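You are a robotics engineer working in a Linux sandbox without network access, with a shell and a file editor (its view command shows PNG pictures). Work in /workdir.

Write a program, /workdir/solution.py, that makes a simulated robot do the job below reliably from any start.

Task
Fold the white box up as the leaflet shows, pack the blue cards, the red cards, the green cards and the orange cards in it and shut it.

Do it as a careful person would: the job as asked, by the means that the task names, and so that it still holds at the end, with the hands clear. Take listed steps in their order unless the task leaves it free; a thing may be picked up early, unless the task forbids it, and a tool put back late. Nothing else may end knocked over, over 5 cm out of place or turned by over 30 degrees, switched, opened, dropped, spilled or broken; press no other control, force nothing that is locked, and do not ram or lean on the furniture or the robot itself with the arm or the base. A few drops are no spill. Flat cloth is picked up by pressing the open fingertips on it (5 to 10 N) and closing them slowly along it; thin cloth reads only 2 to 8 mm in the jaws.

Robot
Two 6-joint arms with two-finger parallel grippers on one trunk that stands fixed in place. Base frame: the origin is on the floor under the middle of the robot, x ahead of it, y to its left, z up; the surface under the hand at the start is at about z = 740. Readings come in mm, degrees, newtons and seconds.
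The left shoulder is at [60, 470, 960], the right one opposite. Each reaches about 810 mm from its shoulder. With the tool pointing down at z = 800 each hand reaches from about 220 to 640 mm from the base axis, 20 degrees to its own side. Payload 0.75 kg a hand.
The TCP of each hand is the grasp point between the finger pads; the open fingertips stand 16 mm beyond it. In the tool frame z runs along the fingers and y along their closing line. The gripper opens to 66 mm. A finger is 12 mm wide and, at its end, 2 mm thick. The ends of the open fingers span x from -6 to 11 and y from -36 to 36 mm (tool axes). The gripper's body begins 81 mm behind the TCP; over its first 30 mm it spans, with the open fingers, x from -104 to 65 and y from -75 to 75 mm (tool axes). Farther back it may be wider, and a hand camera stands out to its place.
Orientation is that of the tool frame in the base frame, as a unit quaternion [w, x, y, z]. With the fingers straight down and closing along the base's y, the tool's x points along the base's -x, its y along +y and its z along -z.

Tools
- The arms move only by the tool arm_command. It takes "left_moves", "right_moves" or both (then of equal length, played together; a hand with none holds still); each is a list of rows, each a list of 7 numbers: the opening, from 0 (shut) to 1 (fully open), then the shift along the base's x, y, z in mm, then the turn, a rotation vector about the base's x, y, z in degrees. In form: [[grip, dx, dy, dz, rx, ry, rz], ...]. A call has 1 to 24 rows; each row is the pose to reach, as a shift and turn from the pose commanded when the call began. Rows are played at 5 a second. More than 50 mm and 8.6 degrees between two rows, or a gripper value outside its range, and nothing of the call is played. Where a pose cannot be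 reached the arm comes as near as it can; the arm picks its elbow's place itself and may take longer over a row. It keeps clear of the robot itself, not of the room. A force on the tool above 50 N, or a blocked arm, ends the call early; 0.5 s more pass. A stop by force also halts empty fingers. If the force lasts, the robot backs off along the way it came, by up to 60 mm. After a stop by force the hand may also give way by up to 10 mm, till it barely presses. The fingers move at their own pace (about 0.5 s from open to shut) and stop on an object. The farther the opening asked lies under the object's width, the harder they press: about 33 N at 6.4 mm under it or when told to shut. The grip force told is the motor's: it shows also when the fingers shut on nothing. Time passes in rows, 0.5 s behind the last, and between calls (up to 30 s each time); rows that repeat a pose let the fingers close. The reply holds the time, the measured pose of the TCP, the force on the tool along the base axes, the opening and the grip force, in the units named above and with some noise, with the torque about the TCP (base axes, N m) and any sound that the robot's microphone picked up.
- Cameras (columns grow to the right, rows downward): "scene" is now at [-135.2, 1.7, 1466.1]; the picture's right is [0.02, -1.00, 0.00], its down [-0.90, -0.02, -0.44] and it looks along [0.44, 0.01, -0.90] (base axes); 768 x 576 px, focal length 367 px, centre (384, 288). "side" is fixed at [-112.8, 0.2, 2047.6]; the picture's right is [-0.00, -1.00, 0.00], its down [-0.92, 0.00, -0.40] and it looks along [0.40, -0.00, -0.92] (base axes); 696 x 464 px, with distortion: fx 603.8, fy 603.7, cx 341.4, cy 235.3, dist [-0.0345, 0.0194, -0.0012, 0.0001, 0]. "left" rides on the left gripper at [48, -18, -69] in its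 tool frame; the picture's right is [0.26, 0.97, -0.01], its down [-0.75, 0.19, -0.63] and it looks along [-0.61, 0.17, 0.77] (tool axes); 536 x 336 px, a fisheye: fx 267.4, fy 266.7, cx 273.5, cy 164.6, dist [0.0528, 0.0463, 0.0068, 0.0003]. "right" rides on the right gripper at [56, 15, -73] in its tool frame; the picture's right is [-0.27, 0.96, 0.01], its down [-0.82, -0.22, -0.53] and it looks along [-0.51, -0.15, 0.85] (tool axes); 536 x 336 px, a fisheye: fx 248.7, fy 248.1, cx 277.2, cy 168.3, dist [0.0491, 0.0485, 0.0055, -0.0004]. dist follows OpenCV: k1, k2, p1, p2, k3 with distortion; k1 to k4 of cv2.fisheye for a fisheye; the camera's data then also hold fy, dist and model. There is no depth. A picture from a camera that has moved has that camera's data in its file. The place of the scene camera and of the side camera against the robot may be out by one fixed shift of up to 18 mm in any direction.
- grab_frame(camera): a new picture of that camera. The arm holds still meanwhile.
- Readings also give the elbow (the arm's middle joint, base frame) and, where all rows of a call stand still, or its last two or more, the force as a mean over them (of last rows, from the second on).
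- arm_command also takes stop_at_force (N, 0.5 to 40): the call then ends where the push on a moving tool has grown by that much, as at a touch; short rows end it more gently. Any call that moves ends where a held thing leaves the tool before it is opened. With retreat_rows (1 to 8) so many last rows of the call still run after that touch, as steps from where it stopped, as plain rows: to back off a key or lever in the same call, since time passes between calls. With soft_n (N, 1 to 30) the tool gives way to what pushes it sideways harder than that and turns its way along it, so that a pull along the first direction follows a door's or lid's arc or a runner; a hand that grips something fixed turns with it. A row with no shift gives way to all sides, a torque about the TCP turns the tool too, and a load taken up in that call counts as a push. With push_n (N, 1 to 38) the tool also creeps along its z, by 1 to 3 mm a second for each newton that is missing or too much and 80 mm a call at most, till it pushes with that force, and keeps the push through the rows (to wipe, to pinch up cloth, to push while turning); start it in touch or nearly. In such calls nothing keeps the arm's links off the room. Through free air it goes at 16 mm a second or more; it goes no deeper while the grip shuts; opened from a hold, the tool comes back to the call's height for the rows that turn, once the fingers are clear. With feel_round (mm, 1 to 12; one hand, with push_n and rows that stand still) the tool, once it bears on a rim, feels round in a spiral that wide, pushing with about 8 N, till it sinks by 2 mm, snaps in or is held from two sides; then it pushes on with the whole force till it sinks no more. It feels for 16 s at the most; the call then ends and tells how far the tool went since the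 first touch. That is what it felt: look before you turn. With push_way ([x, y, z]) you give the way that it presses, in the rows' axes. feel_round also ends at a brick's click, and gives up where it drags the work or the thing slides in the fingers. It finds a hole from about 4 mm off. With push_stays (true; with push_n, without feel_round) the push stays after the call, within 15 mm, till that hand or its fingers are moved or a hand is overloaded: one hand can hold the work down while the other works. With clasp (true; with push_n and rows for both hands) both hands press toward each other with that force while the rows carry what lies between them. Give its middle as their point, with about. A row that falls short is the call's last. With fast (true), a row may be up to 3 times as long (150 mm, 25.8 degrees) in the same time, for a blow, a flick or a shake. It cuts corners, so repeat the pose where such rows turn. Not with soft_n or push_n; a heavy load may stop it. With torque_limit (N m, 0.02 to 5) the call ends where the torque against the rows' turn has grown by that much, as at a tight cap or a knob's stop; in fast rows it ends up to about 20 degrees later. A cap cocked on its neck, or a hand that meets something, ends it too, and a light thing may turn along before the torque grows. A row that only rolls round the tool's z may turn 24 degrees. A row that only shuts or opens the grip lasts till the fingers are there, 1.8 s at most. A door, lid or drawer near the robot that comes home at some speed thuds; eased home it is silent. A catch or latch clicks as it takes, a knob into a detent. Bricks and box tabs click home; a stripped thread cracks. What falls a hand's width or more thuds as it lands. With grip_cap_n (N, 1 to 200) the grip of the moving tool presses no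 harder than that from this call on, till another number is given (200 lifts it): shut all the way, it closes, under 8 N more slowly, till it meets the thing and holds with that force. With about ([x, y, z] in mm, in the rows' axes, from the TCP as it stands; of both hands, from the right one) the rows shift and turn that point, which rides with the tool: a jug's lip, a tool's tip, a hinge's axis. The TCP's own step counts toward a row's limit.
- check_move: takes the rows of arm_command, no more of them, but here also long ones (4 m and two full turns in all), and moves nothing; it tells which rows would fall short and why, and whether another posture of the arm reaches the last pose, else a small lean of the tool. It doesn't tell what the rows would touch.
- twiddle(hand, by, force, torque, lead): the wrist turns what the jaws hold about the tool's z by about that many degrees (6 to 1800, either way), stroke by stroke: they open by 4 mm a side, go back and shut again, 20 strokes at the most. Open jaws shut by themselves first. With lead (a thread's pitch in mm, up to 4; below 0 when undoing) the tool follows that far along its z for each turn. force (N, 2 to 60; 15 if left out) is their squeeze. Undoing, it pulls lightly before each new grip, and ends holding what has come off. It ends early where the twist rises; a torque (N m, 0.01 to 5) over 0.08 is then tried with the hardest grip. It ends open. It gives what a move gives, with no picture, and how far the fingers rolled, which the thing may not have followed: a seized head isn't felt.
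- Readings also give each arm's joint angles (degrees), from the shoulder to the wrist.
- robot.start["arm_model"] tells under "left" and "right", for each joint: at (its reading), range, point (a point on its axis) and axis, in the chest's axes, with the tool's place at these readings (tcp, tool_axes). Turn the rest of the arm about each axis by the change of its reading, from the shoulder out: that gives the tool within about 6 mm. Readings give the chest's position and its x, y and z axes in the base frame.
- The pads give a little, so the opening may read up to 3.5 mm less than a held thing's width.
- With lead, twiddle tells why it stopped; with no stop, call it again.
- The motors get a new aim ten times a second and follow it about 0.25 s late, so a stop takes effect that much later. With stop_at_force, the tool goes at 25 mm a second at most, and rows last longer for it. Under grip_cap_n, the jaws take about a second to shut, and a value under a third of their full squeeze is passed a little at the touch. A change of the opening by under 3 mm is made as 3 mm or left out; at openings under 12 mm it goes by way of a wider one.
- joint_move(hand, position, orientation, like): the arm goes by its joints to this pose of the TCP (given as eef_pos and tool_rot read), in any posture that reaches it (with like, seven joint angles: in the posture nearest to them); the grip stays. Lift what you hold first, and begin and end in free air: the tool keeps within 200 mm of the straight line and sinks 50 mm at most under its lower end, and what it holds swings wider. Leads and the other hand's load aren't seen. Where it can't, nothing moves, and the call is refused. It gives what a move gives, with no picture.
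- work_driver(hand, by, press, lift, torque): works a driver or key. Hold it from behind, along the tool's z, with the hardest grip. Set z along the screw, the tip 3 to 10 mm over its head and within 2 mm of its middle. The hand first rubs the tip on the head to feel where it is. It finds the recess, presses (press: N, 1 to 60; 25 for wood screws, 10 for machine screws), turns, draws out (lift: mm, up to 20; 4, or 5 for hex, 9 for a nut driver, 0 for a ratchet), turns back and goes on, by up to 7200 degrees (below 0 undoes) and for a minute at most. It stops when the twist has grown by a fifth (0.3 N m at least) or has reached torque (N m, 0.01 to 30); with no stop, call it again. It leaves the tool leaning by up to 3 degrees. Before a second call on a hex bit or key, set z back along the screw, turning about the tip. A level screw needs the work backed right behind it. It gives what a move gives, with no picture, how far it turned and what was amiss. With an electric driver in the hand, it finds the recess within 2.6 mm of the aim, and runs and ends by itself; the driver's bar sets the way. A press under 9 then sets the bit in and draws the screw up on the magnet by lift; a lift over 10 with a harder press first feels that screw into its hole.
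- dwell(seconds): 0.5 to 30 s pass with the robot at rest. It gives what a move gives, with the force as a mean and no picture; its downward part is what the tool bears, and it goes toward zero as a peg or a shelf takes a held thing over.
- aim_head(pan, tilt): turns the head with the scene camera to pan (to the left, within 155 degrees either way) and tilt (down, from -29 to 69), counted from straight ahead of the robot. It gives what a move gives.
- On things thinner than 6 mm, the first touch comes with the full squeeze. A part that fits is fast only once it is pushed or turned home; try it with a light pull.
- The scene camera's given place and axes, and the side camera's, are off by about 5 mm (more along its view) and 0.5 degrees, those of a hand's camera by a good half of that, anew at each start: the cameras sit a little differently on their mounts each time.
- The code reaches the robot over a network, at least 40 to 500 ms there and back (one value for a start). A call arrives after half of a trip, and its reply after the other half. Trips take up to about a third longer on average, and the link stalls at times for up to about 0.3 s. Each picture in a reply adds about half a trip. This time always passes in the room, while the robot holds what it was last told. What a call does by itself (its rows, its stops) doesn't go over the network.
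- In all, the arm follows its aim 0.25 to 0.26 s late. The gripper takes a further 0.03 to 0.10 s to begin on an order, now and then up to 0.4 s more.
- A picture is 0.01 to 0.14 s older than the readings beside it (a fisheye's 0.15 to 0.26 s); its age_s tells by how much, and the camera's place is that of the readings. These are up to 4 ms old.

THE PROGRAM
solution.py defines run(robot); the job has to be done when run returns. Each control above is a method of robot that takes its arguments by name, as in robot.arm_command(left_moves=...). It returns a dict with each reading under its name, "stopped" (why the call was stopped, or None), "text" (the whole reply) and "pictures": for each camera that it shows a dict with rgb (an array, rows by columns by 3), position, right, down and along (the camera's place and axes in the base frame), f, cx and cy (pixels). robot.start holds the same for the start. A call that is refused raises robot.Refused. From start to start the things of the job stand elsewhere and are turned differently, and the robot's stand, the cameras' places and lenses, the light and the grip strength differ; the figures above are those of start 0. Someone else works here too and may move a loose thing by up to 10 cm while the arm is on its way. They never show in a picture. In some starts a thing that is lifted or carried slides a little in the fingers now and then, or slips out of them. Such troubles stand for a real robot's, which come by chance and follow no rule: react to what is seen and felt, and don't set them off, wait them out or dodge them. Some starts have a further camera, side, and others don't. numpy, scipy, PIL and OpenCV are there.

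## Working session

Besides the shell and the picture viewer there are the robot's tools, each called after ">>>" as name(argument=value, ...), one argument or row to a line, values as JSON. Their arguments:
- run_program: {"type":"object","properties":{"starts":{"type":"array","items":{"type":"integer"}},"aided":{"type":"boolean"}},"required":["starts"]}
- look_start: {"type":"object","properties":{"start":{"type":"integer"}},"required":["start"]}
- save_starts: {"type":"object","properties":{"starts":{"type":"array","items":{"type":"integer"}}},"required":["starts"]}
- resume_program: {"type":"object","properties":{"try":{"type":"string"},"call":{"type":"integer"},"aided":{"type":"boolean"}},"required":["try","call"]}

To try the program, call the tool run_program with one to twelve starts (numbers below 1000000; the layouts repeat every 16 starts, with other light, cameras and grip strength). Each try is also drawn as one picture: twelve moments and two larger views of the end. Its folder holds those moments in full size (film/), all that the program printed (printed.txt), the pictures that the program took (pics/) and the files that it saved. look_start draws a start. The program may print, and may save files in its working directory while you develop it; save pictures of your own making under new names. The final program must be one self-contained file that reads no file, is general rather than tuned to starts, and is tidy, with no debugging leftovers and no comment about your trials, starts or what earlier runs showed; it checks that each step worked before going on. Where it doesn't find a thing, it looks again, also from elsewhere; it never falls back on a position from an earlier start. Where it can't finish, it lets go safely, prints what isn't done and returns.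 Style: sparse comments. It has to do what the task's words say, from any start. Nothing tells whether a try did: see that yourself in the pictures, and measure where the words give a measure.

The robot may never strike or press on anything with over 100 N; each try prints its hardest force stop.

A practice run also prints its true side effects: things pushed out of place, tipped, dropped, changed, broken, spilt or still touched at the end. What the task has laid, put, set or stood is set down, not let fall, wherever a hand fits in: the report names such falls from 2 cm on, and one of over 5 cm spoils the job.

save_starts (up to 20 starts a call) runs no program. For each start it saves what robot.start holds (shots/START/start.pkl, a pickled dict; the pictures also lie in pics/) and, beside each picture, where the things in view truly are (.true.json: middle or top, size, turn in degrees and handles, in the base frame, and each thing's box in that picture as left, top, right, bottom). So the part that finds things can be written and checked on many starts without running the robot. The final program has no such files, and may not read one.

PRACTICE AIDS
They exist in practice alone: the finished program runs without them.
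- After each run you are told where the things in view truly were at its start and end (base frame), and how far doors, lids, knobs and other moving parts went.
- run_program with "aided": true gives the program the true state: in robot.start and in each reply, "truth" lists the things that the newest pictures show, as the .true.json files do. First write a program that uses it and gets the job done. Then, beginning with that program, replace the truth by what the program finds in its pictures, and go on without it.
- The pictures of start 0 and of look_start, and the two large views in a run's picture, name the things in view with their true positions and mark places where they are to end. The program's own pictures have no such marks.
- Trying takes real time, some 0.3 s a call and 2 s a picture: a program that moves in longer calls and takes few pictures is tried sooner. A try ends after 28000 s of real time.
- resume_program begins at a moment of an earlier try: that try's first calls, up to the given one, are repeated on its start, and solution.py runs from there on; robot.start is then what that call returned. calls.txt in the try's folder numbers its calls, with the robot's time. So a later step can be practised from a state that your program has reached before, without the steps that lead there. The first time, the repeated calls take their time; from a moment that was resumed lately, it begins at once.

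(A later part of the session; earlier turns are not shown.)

View /workdir/pics/end095_a.png

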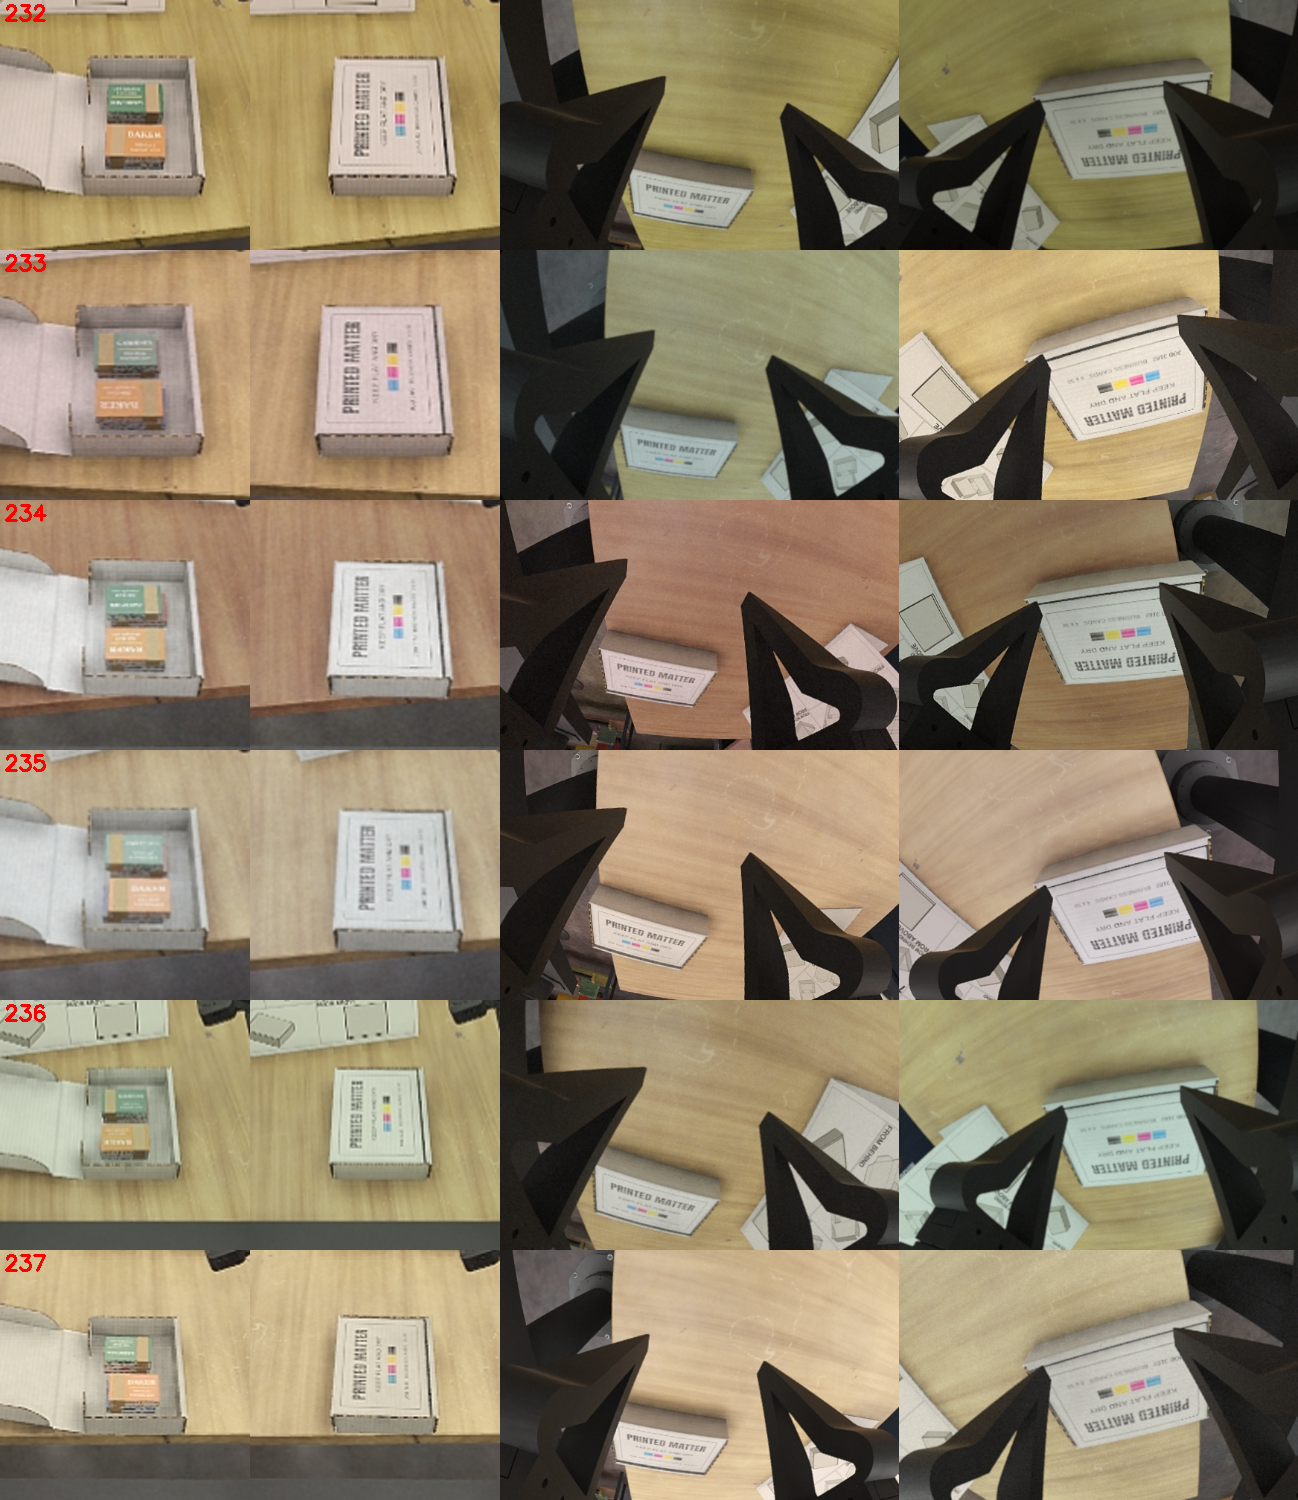

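View /workdir/pics/end095_b.png

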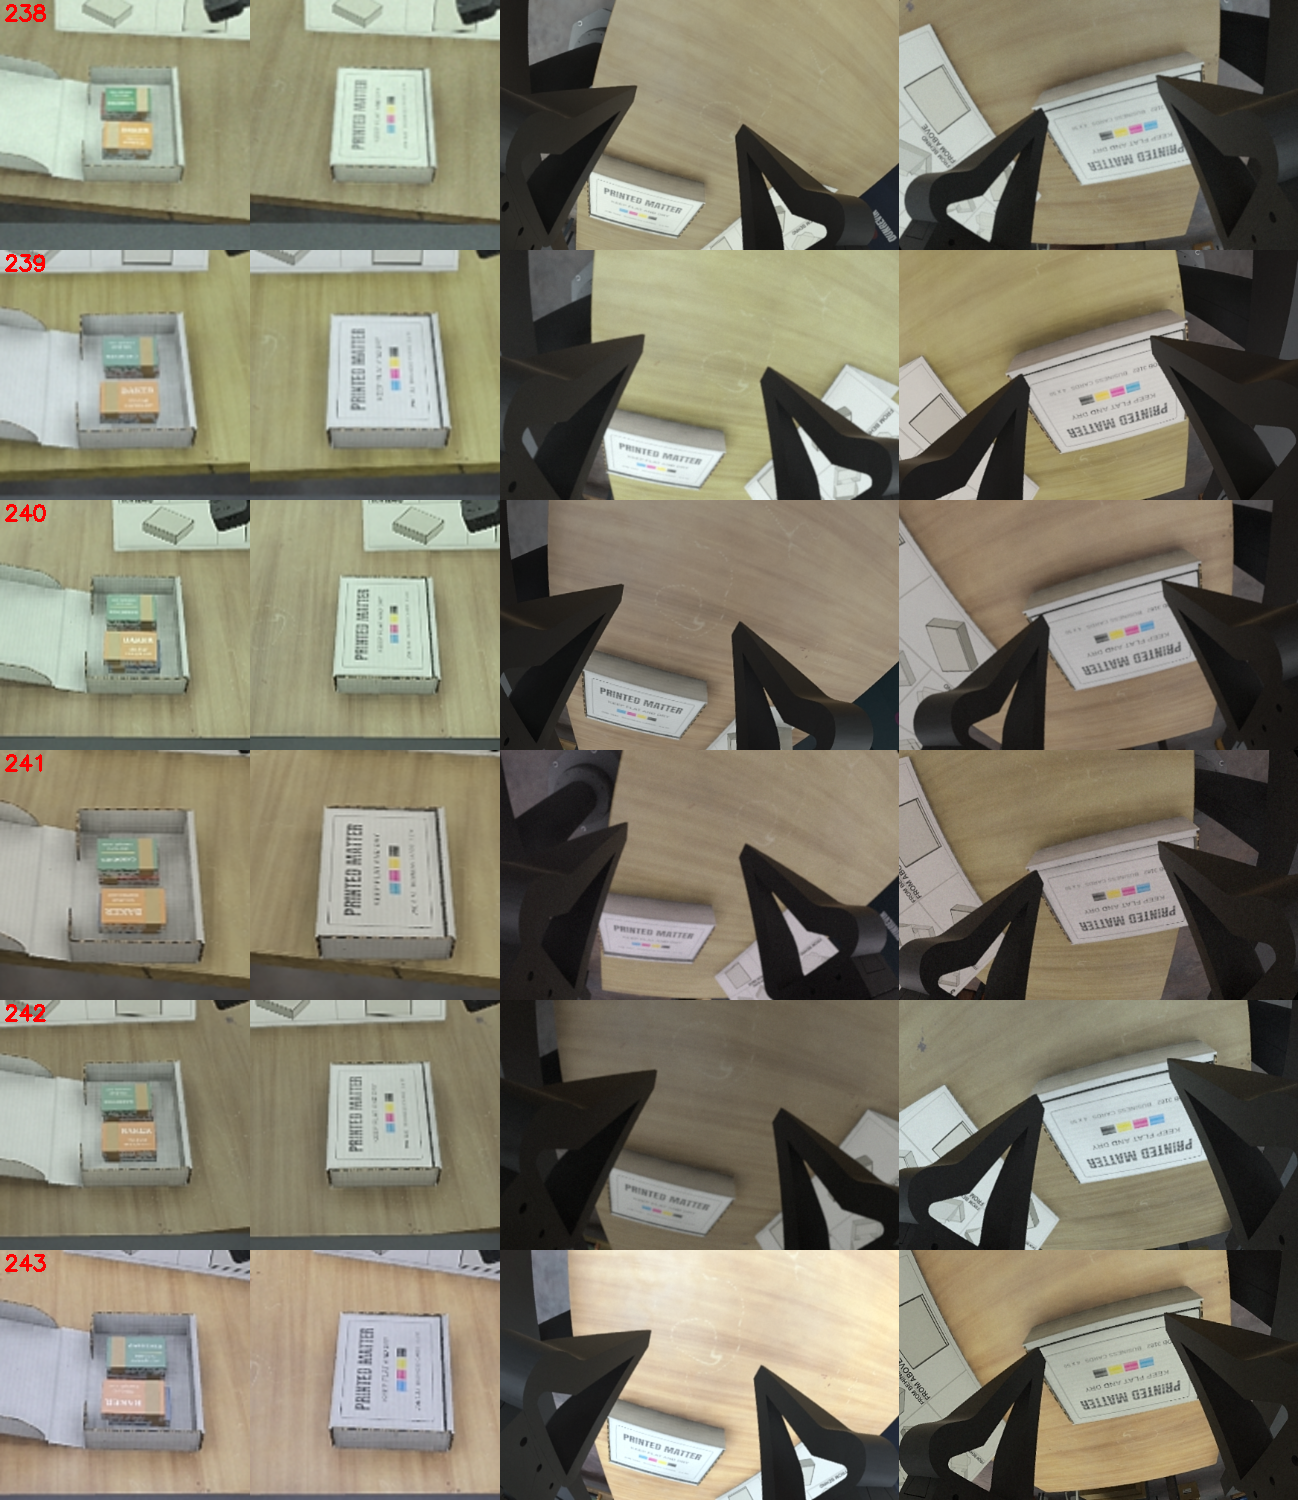

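```bash
cd /workdir && sed -n 620,1240p solution.py
```

```text
    """The shift of a hand camera that lays the open fingers on their picture."""
    depth, width = np.linspace(2, 50, 13), np.linspace(-0.3, 6.7, 6)
    edge = np.c_[-1.8 - 0.21 * depth, 0 * depth, TIP[2] - depth]
    end = np.c_[width, 0 * width, 0 * width + TIP[2]]
    points = np.vstack([np.vstack([edge, end]) + [0, s * OPEN / 2, 0] for s in (1, -1)])
    along = np.array(([(0.21, 0, 1)] * len(edge) + [(1, 0, 0)] * len(end)) * 2)
    outward = np.array(([(-1, 0, 0)] * len(edge) + [(0, 0, 1)] * len(end)) * 2)
    _, normals = view.across(apply(tool, points), along @ tool[:3, :3].T, outward @ tool[:3, :3].T)
    bright = view.rgb.max(2)
    bright = np.minimum(bright, np.float32(np.percentile(bright, 70)))
    shift = np.zeros(3)
    for step, count, reach in ((1, 10, 2), (0.4, 4, 1.2), (0.12, 4, 1)):
        span = slice(-count, count + 1)
        shifts = shift + np.mgrid[span, span, span].reshape(3, -1).T * step
        pixels = view.pixels(apply(tool, points - shifts[:, None]))
        image = cv2.GaussianBlur(bright, (0, 0), 0.6 * reach)
        outer, inner = (sample(image, pixels + s * reach * normals) for s in (1, -1))
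        shift = shifts[((outer - inner) / np.sqrt(outer + inner + 20)).mean(1).argmax()]
    return shift


# ------------------------------------------------------------ the card packs

HUES = {'blue': 215, 'red': 5, 'green': 145, 'orange': 30}
PACK = np.array([85.0, 55.0, 18.0])
BAND = (0.39, 0.85)
ALL_OVER = np.linspace(-0.85, 0.85, 19)


class Pack:
    """A pack on a level top: its frame has x along the pack and its origin under the middle."""

    def __init__(self, pose, scale, score=0.0):
        self.pose, self.scale, self.score = pose, scale, score
        self.place, self.size = pose[:3, 3], PACK * scale

    def footprint(self, margin=0):
        corners = np.array([(1, 1, 0), (1, -1, 0), (-1, -1, 0), (-1, 1, 0)])
        return apply(self.pose, corners * (self.size / 2 + margin))

    def face(self, along=ALL_OVER, across=ALL_OVER):
        """A grid of points level with the top, which reaches from -1 to 1 both ways."""
        x, y = np.meshgrid(along, across)
        return apply(self.pose, np.dstack([x / 2, y / 2, np.ones_like(x)]) * self.size)


def overlap(a, b):
    """The area that two sets of points both cover, seen from above."""
    a, b = (cv2.convexHull(np.float32(points[:, :2])) for points in (a, b))
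    return cv2.intersectConvexConvex(a, b)[0]


def fit_pack(view, place, yaws, reach, cell, scales=np.arange(0.9, 1.11, 0.02), pull=0):
    """The pack whose edges suit a picture best, within reach of a place."""
    half = int((reach + 70) / cell)
    flat = np.dstack([*np.mgrid[-half:half + 1, -half:half + 1] * cell,
                      np.full((2 * half + 1,) * 2, PACK[2])])
    inner = int(reach / cell)
    stray = pull * cell * np.hypot(*np.mgrid[-inner:inner + 1, -inner:inner + 1])
    sight = view.pose[:3, 3] - place
    best = Pack(frame(place), 1.0)

    def shifted(image, along, across):
        return cv2.getRectSubPix(image, (2 * inner + 1,) * 2,
                                 (half + across / cell, half + along / cell))

    for yaw in yaws:
        pose = frame(place, rot(UP * yaw))
        pixels = view.pixels(apply(pose, flat))
        top = cv2.GaussianBlur(sample(view.rgb, pixels), (0, 0), 0.8)
        clear = np.float32(view.shows(pixels) & (top.max(2) > 0.45 * np.percentile(top, 90)))
        clear = cv2.erode(clear, np.ones((5, 5)))[..., None]
        top = np.log(top + 25)
        top -= 0.4 * top.mean(2, keepdims=True)
        ends, flanks = (
            np.sqrt(norm(cv2.blur(np.gradient(top, axis=k) * clear, size), axis=2))
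            for k, size in enumerate([(int(24 / cell) * 2 + 1, 1), (1, int(39 / cell) * 2 + 1)]))
        foot = sight @ pose[:3, :2] * PACK[2] / sight[2]
        for scale in scales:
            a, b = PACK[:2] * scale / 2
            score = (shifted(ends, a, 0) + shifted(ends, -a, 0)
                     + 1.5 * (shifted(flanks, 0, b) + shifted(flanks, 0, -b)) - stray)
            if cell > 1:
                score += 0.7 * np.maximum(*(sum(shifted(ends, s * a * edge, 0) for edge in BAND)
                                            for s in (1, -1)))
                score += 0.4 * shifted(ends, *(foot + [np.copysign(a, foot[0]), 0]))
                score += 0.4 * shifted(flanks, *(foot + [0, np.copysign(b, foot[1])]))
            at = np.unravel_index(score.argmax(), score.shape)
            if score[at] > best.score:
                best = Pack(pose @ frame([*(np.array(at) - inner) * cell, 0]), scale, score[at])
    return best


def tints(view, box, points):
    """Colours as complex numbers whose angle is the hue; the white board has none."""
    board = apply(box.pose, np.mgrid[-60:61:10, 90:231:10, 3:4].reshape(3, -1).T)
    white = np.percentile(sample(view.rgb, view.pixels(board)[None])[0], 75, axis=0)
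    return sample(view.rgb, view.pixels(points)) / white @ np.exp(2j * np.pi * np.arange(3) / 3)


def middle_tint(tint):
    return np.median(tint.real) + 1j * np.median(tint.imag)


def hue_error(tint, colour):
    return abs(wrap(np.angle(tint, deg=True) - HUES[colour]))


def shows_colour(view, box, pack, colour):
    """Whether the picture has that colour on top of a pack that is given in the box frame."""
    tint = middle_tint(tints(view, box, apply(box.pose, pack.face())))
    return abs(tint) > 0.035 and hue_error(tint, colour) < 55


def surroundings(pack, near, far):
    """A strip beside each side of a pack."""
    return [pack.face(**{way: s * (1 + 2 * np.linspace(near, far, 3) / size)})
            for way, size in zip(('along', 'across'), pack.size) for s in (1, -1)]


def stands_out(view, box, pack):
    """A pack's tint, and how much more vivid it is than the table on three sides or more."""
    face = tints(view, box, pack.face())
    around = np.array([middle_tint(tints(view, box, strip)) for strip in surroundings(pack, 8, 16)])
    unlike = abs(face - middle_tint(around))
    tint = middle_tint(face[unlike >= np.median(unlike)])
    return tint, np.sort(((tint - around) * np.exp(-1j * np.angle(tint))).real)[1]


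def likely_packs(view, box, table_edge, taken):
    """Coloured patches with print on them, each with its shares of print and of table around."""
    def share(image, points):
        return sample(np.float32(image), (points - grid[0, 0])[..., 1::-1] / 4).mean()

    grid = table_grid(box.pose[2, 3] + PACK[2] / 2, 4)
    x, y, top = grid[..., 0], grid[..., 1], np.log(sample(view.rgb, view.pixels(grid)) + 25)
    walls = first_hit(box.frames().values(), view.pose[:3, 3], grid.reshape(-1, 3), -1) < 1.005
    free = cv2.medianBlur(np.uint8(abs(tints(view, box, grid)) > 0.04), 5) > walls.reshape(x.shape)
    free &= (np.polyval(table_edge, y) + 10 < x) & (x < 830) & (abs(y) < 580)
    free = cv2.erode(np.uint8(free), np.ones((3, 3))) > 0
    steps = norm(cv2.morphologyEx(top, cv2.MORPH_GRADIENT, np.ones((3, 3))), axis=2)
    busy = free * np.clip(steps / np.median(steps[free]) - 1.5, 0, 1)
    bare = free & (norm(top - np.median(top[free], axis=0), axis=2) < 0.3)
    for place in taken:
        busy *= norm((grid - place)[..., :2], axis=2) > 55
    for _ in range(10):
        patches = cv2.GaussianBlur(busy, (0, 0), 6.5) - cv2.GaussianBlur(busy, (0, 0), 13.5)
        place = grid.reshape(-1, 3)[patches.argmax()] - UP * PACK[2] / 2
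        pack = fit_pack(view, place, range(0, 180, 5), 44, 2, (0.93, 1, 1.07), 0.003)
        clear = np.mean([share(bare, strip) for strip in surroundings(pack, 14, 30)])
        yield pack, share(busy, pack.face()), clear
        busy *= (abs(apply(inv(pack.pose), grid)) > pack.size / 2 + 12)[..., :2].any(2)
        busy *= norm((grid - place)[..., :2], axis=2) > 15


def spot_packs(view, box, table_edge, colours, taken):
    """The packs of these colours that the picture shows away from the places taken."""
    packs, merits = [], []
    for pack, printed, clear in likely_packs(view, box, table_edge, taken):
        tint, contrast = stands_out(view, box, pack)
        merit = pack.score ** 2 * printed * min(1, clear + 3 * max(0, contrast))
        packs.append(pack)
        merits.append([merit * max(0, 1 - (hue_error(tint, colour) / 42) ** 2)
                       for colour in colours])
    merits = np.reshape(merits, (len(packs), len(colours)))
    merits *= merits > 0.6
    return {colours[j]: packs[k] for k, j in zip(*linear_sum_assignment(-merits)) if merits[k, j]}


def spot_fallen(view, box, colour, packed):
    """The pack of that colour if it has landed on the open box or on those packed in it."""
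    u, v = np.mgrid[-100:101:4, -76:281:4]
    level = np.full(u.shape, BOARD)
    for pack in packed:
        x, y, z = pack.place
        level[(abs(u - x) < 40) & (abs(v - y) < 55)] = z + pack.size[2]
    grid = apply(box.pose, np.dstack([u, v, level]))
    tint = tints(view, box, grid + UP * PACK[2])
    likely = (abs(tint) > 0.035) & (hue_error(tint, colour) < 25)
    share = cv2.GaussianBlur(np.float32(likely), (0, 0), 5, borderType=cv2.BORDER_CONSTANT)
    pack = fit_pack(view, grid.reshape(-1, 3)[share.argmax()], range(0, 180, 5), 24, 2, [1], 0.003)
    return {colour: pack} if share.max() > 0.4 and pack.score > 1.1 else {}


# --------------------------------------------------------------- the robot

class Rig:
    """Moves both arms and takes pictures, in one calibrated frame."""

    def __init__(self, robot):
        self.robot = robot
        self.arms = {hand: Arm(robot.start, hand) for hand in HANDS}
        self.head_error = np.eye(4)
        self.clicks = 0

    def take(self, reply):
        self.clicks += reply['text'].count('click')
        for arm in self.arms.values():
            arm.read(reply)
        return reply

    def move(self, paths, step=25.0, rest=0, **options):
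        """Plays lists of aims for one arm or both."""
        rows = {arm: arm.rows(aims, step) for arm, aims in paths.items()}
        length = max(map(len, rows.values())) + rest
        rows = {arm: aims + aims[-1:] * (length - len(aims)) for arm, aims in rows.items()}
        done = 0
        while done < length:
            stop = self.play({arm: aims[done:done + 24] for arm, aims in rows.items()}, options)
            if not stop:
                done += 24
                continue
            row = re.search(r'row (\d+)', stop)
            done = min(length, done + (max(1, int(row[1])) if row else 1))
            aims = {arm: rows[arm][done - 1] if arm in rows else arm.aim
                    for arm in self.arms.values()}
            self.regain()
            expect('left the tool' in stop, stop)
            self.move({arm: [aim] for arm, aim in aims.items()}, step)

    def play(self, rows, options):
        """One call; returns why it ended early, if it did."""
        try:
            poses = {arm: [*map(arm.order, aims)] for arm, aims in rows.items()}
            moves = {arm.hand + '_moves': [
                [float(np.clip(aim.gap / OPEN, 0, 1)), *difference(pose, arm.command).tolist()]
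                for aim, pose in zip(aims, poses[arm])] for arm, aims in rows.items()}
            reply = self.take(self.robot.arm_command(**moves, **options))
        except (Trouble, self.robot.Refused) as refusal:
            return f'refused: {refusal}'
        for arm in rows:
            arm.command = poses[arm][-1]
        short = re.search(r'.*out of reach.*', reply['text'])
        slack = all(arm.is_slack() for arm in self.arms.values())
        return reply['stopped'] or short and short[0] or slack and 'the arms gave way'

    def regain(self):
        """After a stop, gives both arms a known command again, where they stand."""
        for arm in self.arms.values():
            arm.q = arm.measured + arm.offset
            arm.command = arm.order(Aim(arm.pose, arm.aim.gap))
            x, y, z, w = Rotation.from_matrix(arm.command[:3, :3]).as_quat().tolist()
            try:
                self.take(self.robot.joint_move(
                    hand=arm.hand, position=arm.command[:3, 3].tolist(),
                    orientation=[w, x, y, z], like=arm.angles))
            except self.robot.Refused:
                arm.command = arm.reading

    def settle(self, arm, tolerance=1.0):
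        """In free air, trims the command till the tool is on its aim."""
        for _ in range(3):
            if norm(difference(arm.pose, arm.aim.pose)[:3]) < tolerance:
                return
            error = arm.q - arm.measured - arm.offset
            arm.trim = np.clip(arm.trim + 0.7 * error, -1.5, 1.5)
            arm.sense = np.clip(arm.sense + error / 0.15, -1, 1)
            self.move({arm: [arm.aim]})

    def picture(self, camera):
        return View(self.robot.grab_frame(camera=camera)['pictures'][camera])

    def view(self, camera):
        view = self.picture(camera)
        if camera in HANDS:
            arm = self.arms[camera]
            view.pose = arm.pose @ arm.mount @ inv(arm.reading) @ view.pose
            view.pivot, view.doubt = arm.pose[:3, 3], (1.5, 0.4)
        else:
            view.pose = self.head_error @ view.pose
        return view


# --------------------------------------------------------- the work bench

class Bench:
    """Keeps track of the box and the packs, and moves the hands about them."""

    def __init__(self, robot):
        self.rig = Rig(robot)
        self.box = self.lid_arm = self.front_arm = self.table_edge = None
        self.packs, self.packed = {}, {}

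    def move(self, paths, step=25, rest=0, **options):
        self.rig.move(paths, step, rest, **options)

    def aim(self, *args, **options):
        return Aim.at(self.box.pose, *args, **options)

    def spot(self, name, angle, out, along=0, depth=-BOARD / 2, **others):
        """In the box frame: a point of a panel, the panel's outward direction and its normal."""
        pose = Box(np.eye(4), self.box.angles).bent({**others, name: angle}).frames()[name]
        point, outward, axis = crease(name)
        return (apply(pose, point + out * outward + along * abs(axis) + depth * UP),
                pose[:3, :3] @ outward, pose[:3, 2])

    def tip(self, arm, finger=0):
        side = finger * np.sign(np.linalg.det(self.box.pose))
        return apply(inv(self.box.pose) @ arm.pose, TIP + [0, side * arm.gap / 2, 0])

    def raised(self, aim, height):
        return aim.moved(UP * max(0, self.box.pose[2, 3] + height + TIP[2] - aim.pose[2, 3]))

    def rise(self, arm, height=85):
        return [arm.aim.moved(), self.raised(arm.aim, height)]

    def way(self, arm, aim, height=85):
        return [*self.rise(arm, height), self.raised(aim, height), aim]

    def push(self, arm, force):
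        return arm.aim.moved(force=self.box.pose[:3, :3] @ force)

    def work_against(self, holder, arm, aims, step, rest=0):
        """Moves one hand while the holding hand counters its sideways push on the box."""
        def counter(aim):
            force = -1.3 * aim.force * [1, 1, 0]
< truncated lines 317-331 >
...id_arm else -1
        return self.aim((0, 87 + 213 * s + (69 * s - 11) * out, 160), (0, 0, -90 * s), OPEN)

    def withdraw(self, *arms, height=100):
        for arm in arms:
            if norm(difference(self.post(arm).pose, arm.aim.pose)) > 20:
                self.move({arm: [*self.rise(arm, height), self.post(arm)]}, step=30)

    def let_go(self):
        arms = self.rig.arms.values()
        self.move({arm: [arm.aim.moved(gap=min(OPEN, arm.gap + 20) if arm.gap > 1 else 0)]
                   for arm in arms}, rest=3, grip_cap_n=200)
        if self.box:
            self.move({arm: self.rise(arm, 130) for arm in arms}, step=15)

    def survey(self):
        self.park()
        for pan in (0, 25, -25):
            self.rig.take(self.rig.robot.aim_head(pan=pan, tilt=52))
            self.box = find_blank(self.rig.view('scene'))
            if self.box:
                break
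        if pan:
            self.rig.take(self.rig.robot.aim_head(pan=0, tilt=52))
        expect(self.box, 'the flat box is nowhere to be seen')
        order = HANDS if np.linalg.det(self.box.pose) > 0 else HANDS[::-1]
        self.lid_arm, self.front_arm = (self.rig.arms[hand] for hand in order)

    def calibrate(self):
        """Uses the flat blank as a target to bring the arms and the cameras into one frame."""
        self.survey()
        sights = self.sight(self.front_arm, -1, -70) + self.sight(self.lid_arm, 1, 170)
        view = self.rig.view('scene')
        expect(agreement(view, self.box).mean() > 0.2, 'the box was moved')
        told = inv(self.rig.head_error) @ view.pose
        view.pivot, view.doubt = self.box.pose[:3, 3], (20, 0.6)
        Fit([view], self.box, [1e-3] * 6)
        pose = self.adjust(sights)
        self.rig.head_error = pose @ inv(self.box.pose) @ view.pose @ inv(told)
        self.box, view.pose = Box(pose), self.rig.head_error @ told
        self.table_edge = table_front(view, pose[2, 3])

    def sight(self, arm, s, v):
        """In several postures: the arm's joint readings, and its tool as seen against the blank."""
        stops = [((-30, v, 110), (-15, 15 * s, 0)),
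                 ((60, v, 70), (-15, 30 * s, 45 * s)),
                 ((50, v + 30 * s, 60), (-5, 35 * s, 90 * s)),
                 ((-90, v, 70), (-10, 20 * s, 90 * s)),
                 ((-70, v + 50 * s, 60), (0, 5 * s, 0)),
                 ((-20, v - 30 * s, 90), (-25, 20 * s, -45 * s)),
                 ((-30, v + 30 * s, 80), (-10, 10 * s, -90 * s))]
        x, y, z = apply(self.box.pose, (0, v, 0))
        mirror = self.lid_arm.side
        over = frame((np.clip(x, 380, 430), y - mirror * v, z), np.diag([1, mirror, 1]))
        error, sights = np.eye(4), []
        for k, (point, stance) in enumerate(stops):
            aim = Aim.at(over, point, stance, OPEN)
            if k and arm.strain(aim) > 45:
                continue
            self.move({arm: [aim]}, step=30, rest=2)
            view = self.rig.picture(arm.hand)
            if k == 0:
                arm.mount = frame(finger_shift(view, arm.reading))
            camera = arm.mount @ inv(arm.reading) @ view.pose
            view.pose = error @ arm.pose @ camera
            view.pivot, view.doubt = arm.pose[:3, 3], (12, 3)
            fit = Fit([view], self.box, [1e-3] * 6, reaches=(40, 30, 16, 8, 5, 3))
            if fit.counts[0] > 60 and fit.spread[6:9].max() < 1:
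                seen = view.pose @ inv(camera)
                error = frame(difference(seen, arm.pose)[:3])
                sights.append((arm, arm.measured, inv(self.box.pose) @ seen))
        self.park(arm)
        expect(len(sights) >= 3, f'the {arm.hand} camera did not find the box')
        return sights

    def adjust(self, sights):
        """Finds the joints' offsets that suit the sights; returns the blank's true pose."""
        centre = self.box.pose[:3, 3]
        prior = np.array([20, 20, 20, 0.3, 0.3, 2] + [0.6, 0.8, 0.8, 2, 2, 2, 0.35, 0.35, 0.35] * 2)
        level = np.r_[0, 0, 0, np.degrees(np.cross(self.box.pose[:3, 2], UP)), np.zeros(18)]

        def misfits(x):
            pose, rows = nudge(x[:6], centre) @ self.box.pose, []
            for arm, q, seen in sights:
                own = x[6:].reshape(2, 9)[HANDS.index(arm.hand)]
                tool = arm.forward(q + own[:6]) @ frame(axes=rot(own[6:]))
                rows.append(difference(pose @ seen, tool) / [1.3, 1.3, 1.3, 0.3, 0.3, 0.3])
            return np.r_[np.ravel(rows), (x - level) / prior]

        x = least_squares(misfits, level, loss='soft_l1', f_scale=2, x_scale=prior).x
        for arm, own in zip(self.rig.arms.values(), x[6:].reshape(2, 9)):
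            arm.q = arm.q - arm.offset + own[:6]
            arm.offset, arm.mount = own[:6], frame(axes=rot(own[6:])) @ arm.mount
            arm.aim = Aim(arm.forward(arm.q), arm.aim.gap)
        return nudge(x[:6], centre) @ self.box.pose

    def locate(self, shapes=()):
        """Finds the box again in the head camera's picture; returns that picture."""
        def fitted(box):
            return Fit([view], box, (10, 10, 0.01, 0.01, 0.01, 3)).box

        view = self.rig.view('scene')
        box = fitted(self.box)
        if agreement(view, box).mean() < 0.3 or norm(difference(box.pose, self.box.pose)) > 10:
            for guess in map(self.box.bent, ({}, *shapes[::1 + len(shapes) // 9])):
                box = max(box, fitted(guess), fitted(search(view, guess, range(-45, 46, 3))),
                          key=lambda b: agreement(view, b).sum())
        self.box = box
        return view

    def confirm(self):
        """With a hand about to touch the box: is it still where it was?"""
        known = self.box
        view = self.locate()
        change = difference(self.box.pose, known.pose)
        expect(norm(change[:2]) < 7 and abs(change[5]) < 3, 'the box was moved')
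        self.box = known

    def measure(self, views, *choices):
        """Fits the box and its creases; each choice lists the shapes that a part may have."""
        doubt = (3, 3, 0.01, 0.01, 0.01, 1)
        self.box = Fit(views, self.box, doubt, reaches=(5, 3, 2)).box
        for shapes in choices:
            self.box = max(map(self.box.bent, shapes), key=lambda box: support(views, box))
            hinges = {name: 4 for name in shapes[0] if name != 'top'}
            self.box = Fit(views, self.box, doubt, hinges, (5, 3, 2)).box
        expect(agreement(views[0], self.box).mean() > 0.1, 'the box does not look as it should')

    def look(self, *choices):
        """Measures the box from above and from both ends, with the hands clear."""
        arms = self.front_arm, self.lid_arm
        self.withdraw(*arms)
        views = [self.locate(*choices[:1])]
        self.move({arm: [self.post(arm, 0)] for arm in arms}, step=30, rest=2)
        views += map(self.rig.view, HANDS)
        self.move({arm: [self.post(arm)] for arm in arms}, step=30)
        self.measure(views, *choices)
        return views

    def hold(self, arm, point, stance, gap=0, force=28, height=BOARD):
        """Pins the box to the table; fingertips set apart also keep it from turning."""
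        self.move({arm: self.way(arm, self.aim((*point, 75), stance, gap), 100)}, step=30)
        self.confirm()
        down = self.aim((*point, height), stance, gap)
        self.move({arm: [down.moved(UP * 12), down.moved(UP * 5), down,
                         down.moved(force=-force * UP)]}, step=18)

    def slide_box(self, x, y, spare=0):
        """Brings the box, square to the robot, to a place where both arms can work on it."""
        for slack in (1, 1.3, 1.7, 2.2):
            pose = self.box.pose
            step = np.r_[x, y * self.lid_arm.side, 0, 0, 0, 0] - np.r_[
                pose[:2, 3], 0, 0, 0, heading(pose[:, 0])]
            if max(-step[0] / 6, step[0] / 9, abs(step[1]) / 12, abs(step[5]) / 4.5) < slack:
                return
            goal = nudge(step, pose[:3, 3]) @ pose
            if norm(step[:2]) > 25 or spare:
                self.clear_way(goal, spare)
            if self.box.angles['front'] > 80:
                self.slide_by_wall(self.front_arm, (-30, -78.2, 22), (-15, 0, 0), goal)
            elif self.box.angles['near side'] > 50:
                self.slide_by_wall(self.lid_arm, (-108.5, 15, 16), (0, 22, 90), goal, splay=10)
            else:
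                self.slide_by_ends(goal)
            self.box, spare = Box(goal, self.box.angles), 0
            self.look()
        raise Trouble('the box did not slide')

    def slide_by_ends(self, goal):
        """Takes the flat blank along between two fingertips that press on its ends."""
        def ends(arm, s):
            choices = [[Aim.at(pose, (0, 70.7 + 253.8 * s, 0), (-lean, 12 * s, 0), 64, s)
                        for pose in (self.box.pose, goal)] for lean in (0, 8, 16, 24)]
            return min(choices, key=lambda aims: sum(map(arm.strain, aims)))

        hovers, slides = {}, {}
        for arm, s in (self.lid_arm, 1), (self.front_arm, -1):
            (a, b), out = ends(arm, s), s * self.box.pose[:3, 1]
            hovers[arm] = self.way(arm, a.moved(8 * out + 60 * UP), 110)
            slides[arm] = [a.moved(7 * out + 8 * UP), a.moved(6 * out, force=-4 * UP),
                           a.moved(force=-4 * UP), a.moved(force=-4 * UP - 4 * out),
                           *(a.moved(force=-down * UP - 8 * out) for down in (4, 3, 2, 1)),
                           *(a.moved(height * UP, force=-8 * out) for height in range(7)),
                           *(a.toward(b, t).moved(7 * UP, force=-8 * out)
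                             for t in np.linspace(0, 1, 14)),
                           b.moved(force=-8 * out), b.moved(force=-4 * out), b.moved(8 * out)]
        self.move(hovers, step=30)
        self.confirm()
        self.move(slides, step=15)
        self.move({arm: self.rise(arm, 110) for arm in slides})

    def slide_by_wall(self, arm, point, stance, goal, splay=0):
        def straddle(pose):
            return Aim.at(pose, np.subtract(point, (splay, 0, 0)), stance, 40 + splay)

        self.move({arm: self.way(arm, self.raised(straddle(self.box.pose), 72), 100)}, step=30)
        self.confirm()
        self.move({arm: [straddle(self.box.pose)]}, step=15)
        self.move({arm: [Aim.at(self.box.pose, point, stance, 0)]}, step=4, rest=2)
        expect(0.7 < arm.gap < 13, 'the wall is not between the fingers')
        self.move({arm: [Aim.at(goal, point, stance, 0)]}, step=12)
        self.move({arm: [straddle(goal)]}, step=4, rest=2)
        self.move({arm: self.rise(arm)})

    # ------------------------------------------------------------- packs

    def find_packs(self):
        wanted = [colour for colour in HUES if colour not in self.packed]
        self.packs = {}
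        self.park()
        for pan in (0, 30, -30):
            if pan:
                self.rig.take(self.rig.robot.aim_head(pan=pan, tilt=52))
            view = self.rig.view('scene') if pan else self.locate()
            taken = [apply(self.box.pose, pack.place) for pack in self.packed.values()]
            taken += [pack.place for pack in self.packs.values()]
            self.packs.update(spot_packs(view, self.box, self.table_edge, wanted, taken))
            wanted = [colour for colour in wanted if colour not in self.packs]
            if not wanted:
                break
        if pan:
            self.rig.take(self.rig.robot.aim_head(pan=0, tilt=52))

    def seen(self, colour):
        if colour not in self.packs:
            view = self.locate()
            self.packs.update(spot_fallen(view, self.box, colour, self.packed.values()))
        expect(colour in self.packs, f'the {colour} cards are nowhere to be seen')
        return self.packs[colour]

    def clear_way(self, goal, spare):
        """Sets aside the packs that lie where the box is to go."""
        known = self.box.pose
        self.find_packs()
        expect(norm(difference(self.box.pose, known)) < 8, 'the box was moved')
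        shape = np.vstack(Box(np.eye(4), self.box.angles).corners())
        if self.box.angles['near side'] <= 50:
            shape = np.vstack([shape, (0, -197, 0), (0, 338, 0)])
        ground = np.vstack([apply(pose, shape)
                            for pose in (known, goal, goal @ frame((0, spare, 0)))])
        for colour in sorted(self.packs, key=lambda c: -abs(self.packs[c].place[1])):
            if overlap(self.seen(colour).footprint(20 if spare else 8), ground):
                self.carry_pack(colour, self.free_place(colour, ground), 30)
                self.park()

    def free_place(self, colour, ground):
        pack = self.packs[colour]
        arm = self.arm_for(pack)
        others = [ground] + [p.footprint() for c, p in self.packs.items() if c != colour]
        places = [(x, y * arm.side, self.box.pose[2, 3])
                  for x in range(290, 581, 10) for y in range(250, 441, 10)
                  if x > np.polyval(self.table_edge, y * arm.side) + 55]
        for place in sorted(places, key=lambda p: norm(p - pack.place)):
            room = Pack(frame(place), pack.scale).footprint(27)
            if not any(overlap(room, other) for other in others):
                return frame(place)
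        raise Trouble(f'there is no room to set the {colour} cards aside')

    def arm_for(self, pack):
        return self.rig.arms['left' if pack.place[1] > 0 else 'right']

    @staticmethod
    def on_pack(pose, lean, gap=OPEN, height=0):
        return Aim.at(pose, (-7 * sin(lean), 0, 2 + height), (lean, 0, 0), gap)

    @staticmethod
    def swing(start, end):
        """From one aim to another, turning about the vertical alone so that a pack stays level."""
        step = (end.numbers() - start.numbers()) * [1, 1, 1, 0, 0, 1]
        return [Aim(nudge(step * t, start.pose[:3, 3]) @ start.pose, 0)
                for t in np.linspace(0, 1, 6)]

    def plan_carry(self, arm, start, end, height):
        """The easiest way to carry a pack by its long sides: (start, end, lean), or None."""
        def ways(pose):
            ahead = heading(pose[:3, 3] - arm.points[1])
            return [p for p in (pose, pose @ frame(axes=rot(UP * 180)))
                    if abs(heading(p[:, 0])) < 160 and abs(heading(p[:, 0]) - ahead) < 165]

        best, plan, leans = np.inf, None, range(-20 if height > 50 else -35, 31, 5)
        for a, b, lean in product(ways(start), ways(end), leans):
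            strains = [*map(arm.strain, self.swing(self.on_pack(a, lean), self.on_pack(b, lean)))]
            cost = 2 * abs(lean) + max(strains) + strains[0] + strains[-1]
            if max(strains) < 90 and cost < best:
                best, plan = cost, (a, b, lean)
        return plan

    def inspect(self, arm, colour):
        """Measures a pack, its print wiped from the picture, with the hand that hovers over it."""
        view, pack = self.rig.view(arm.hand), self.packs[colour]
        view.rgb = cv2.morphologyEx(view.rgb, cv2.MORPH_OPEN, np.ones((7, 7)))
```

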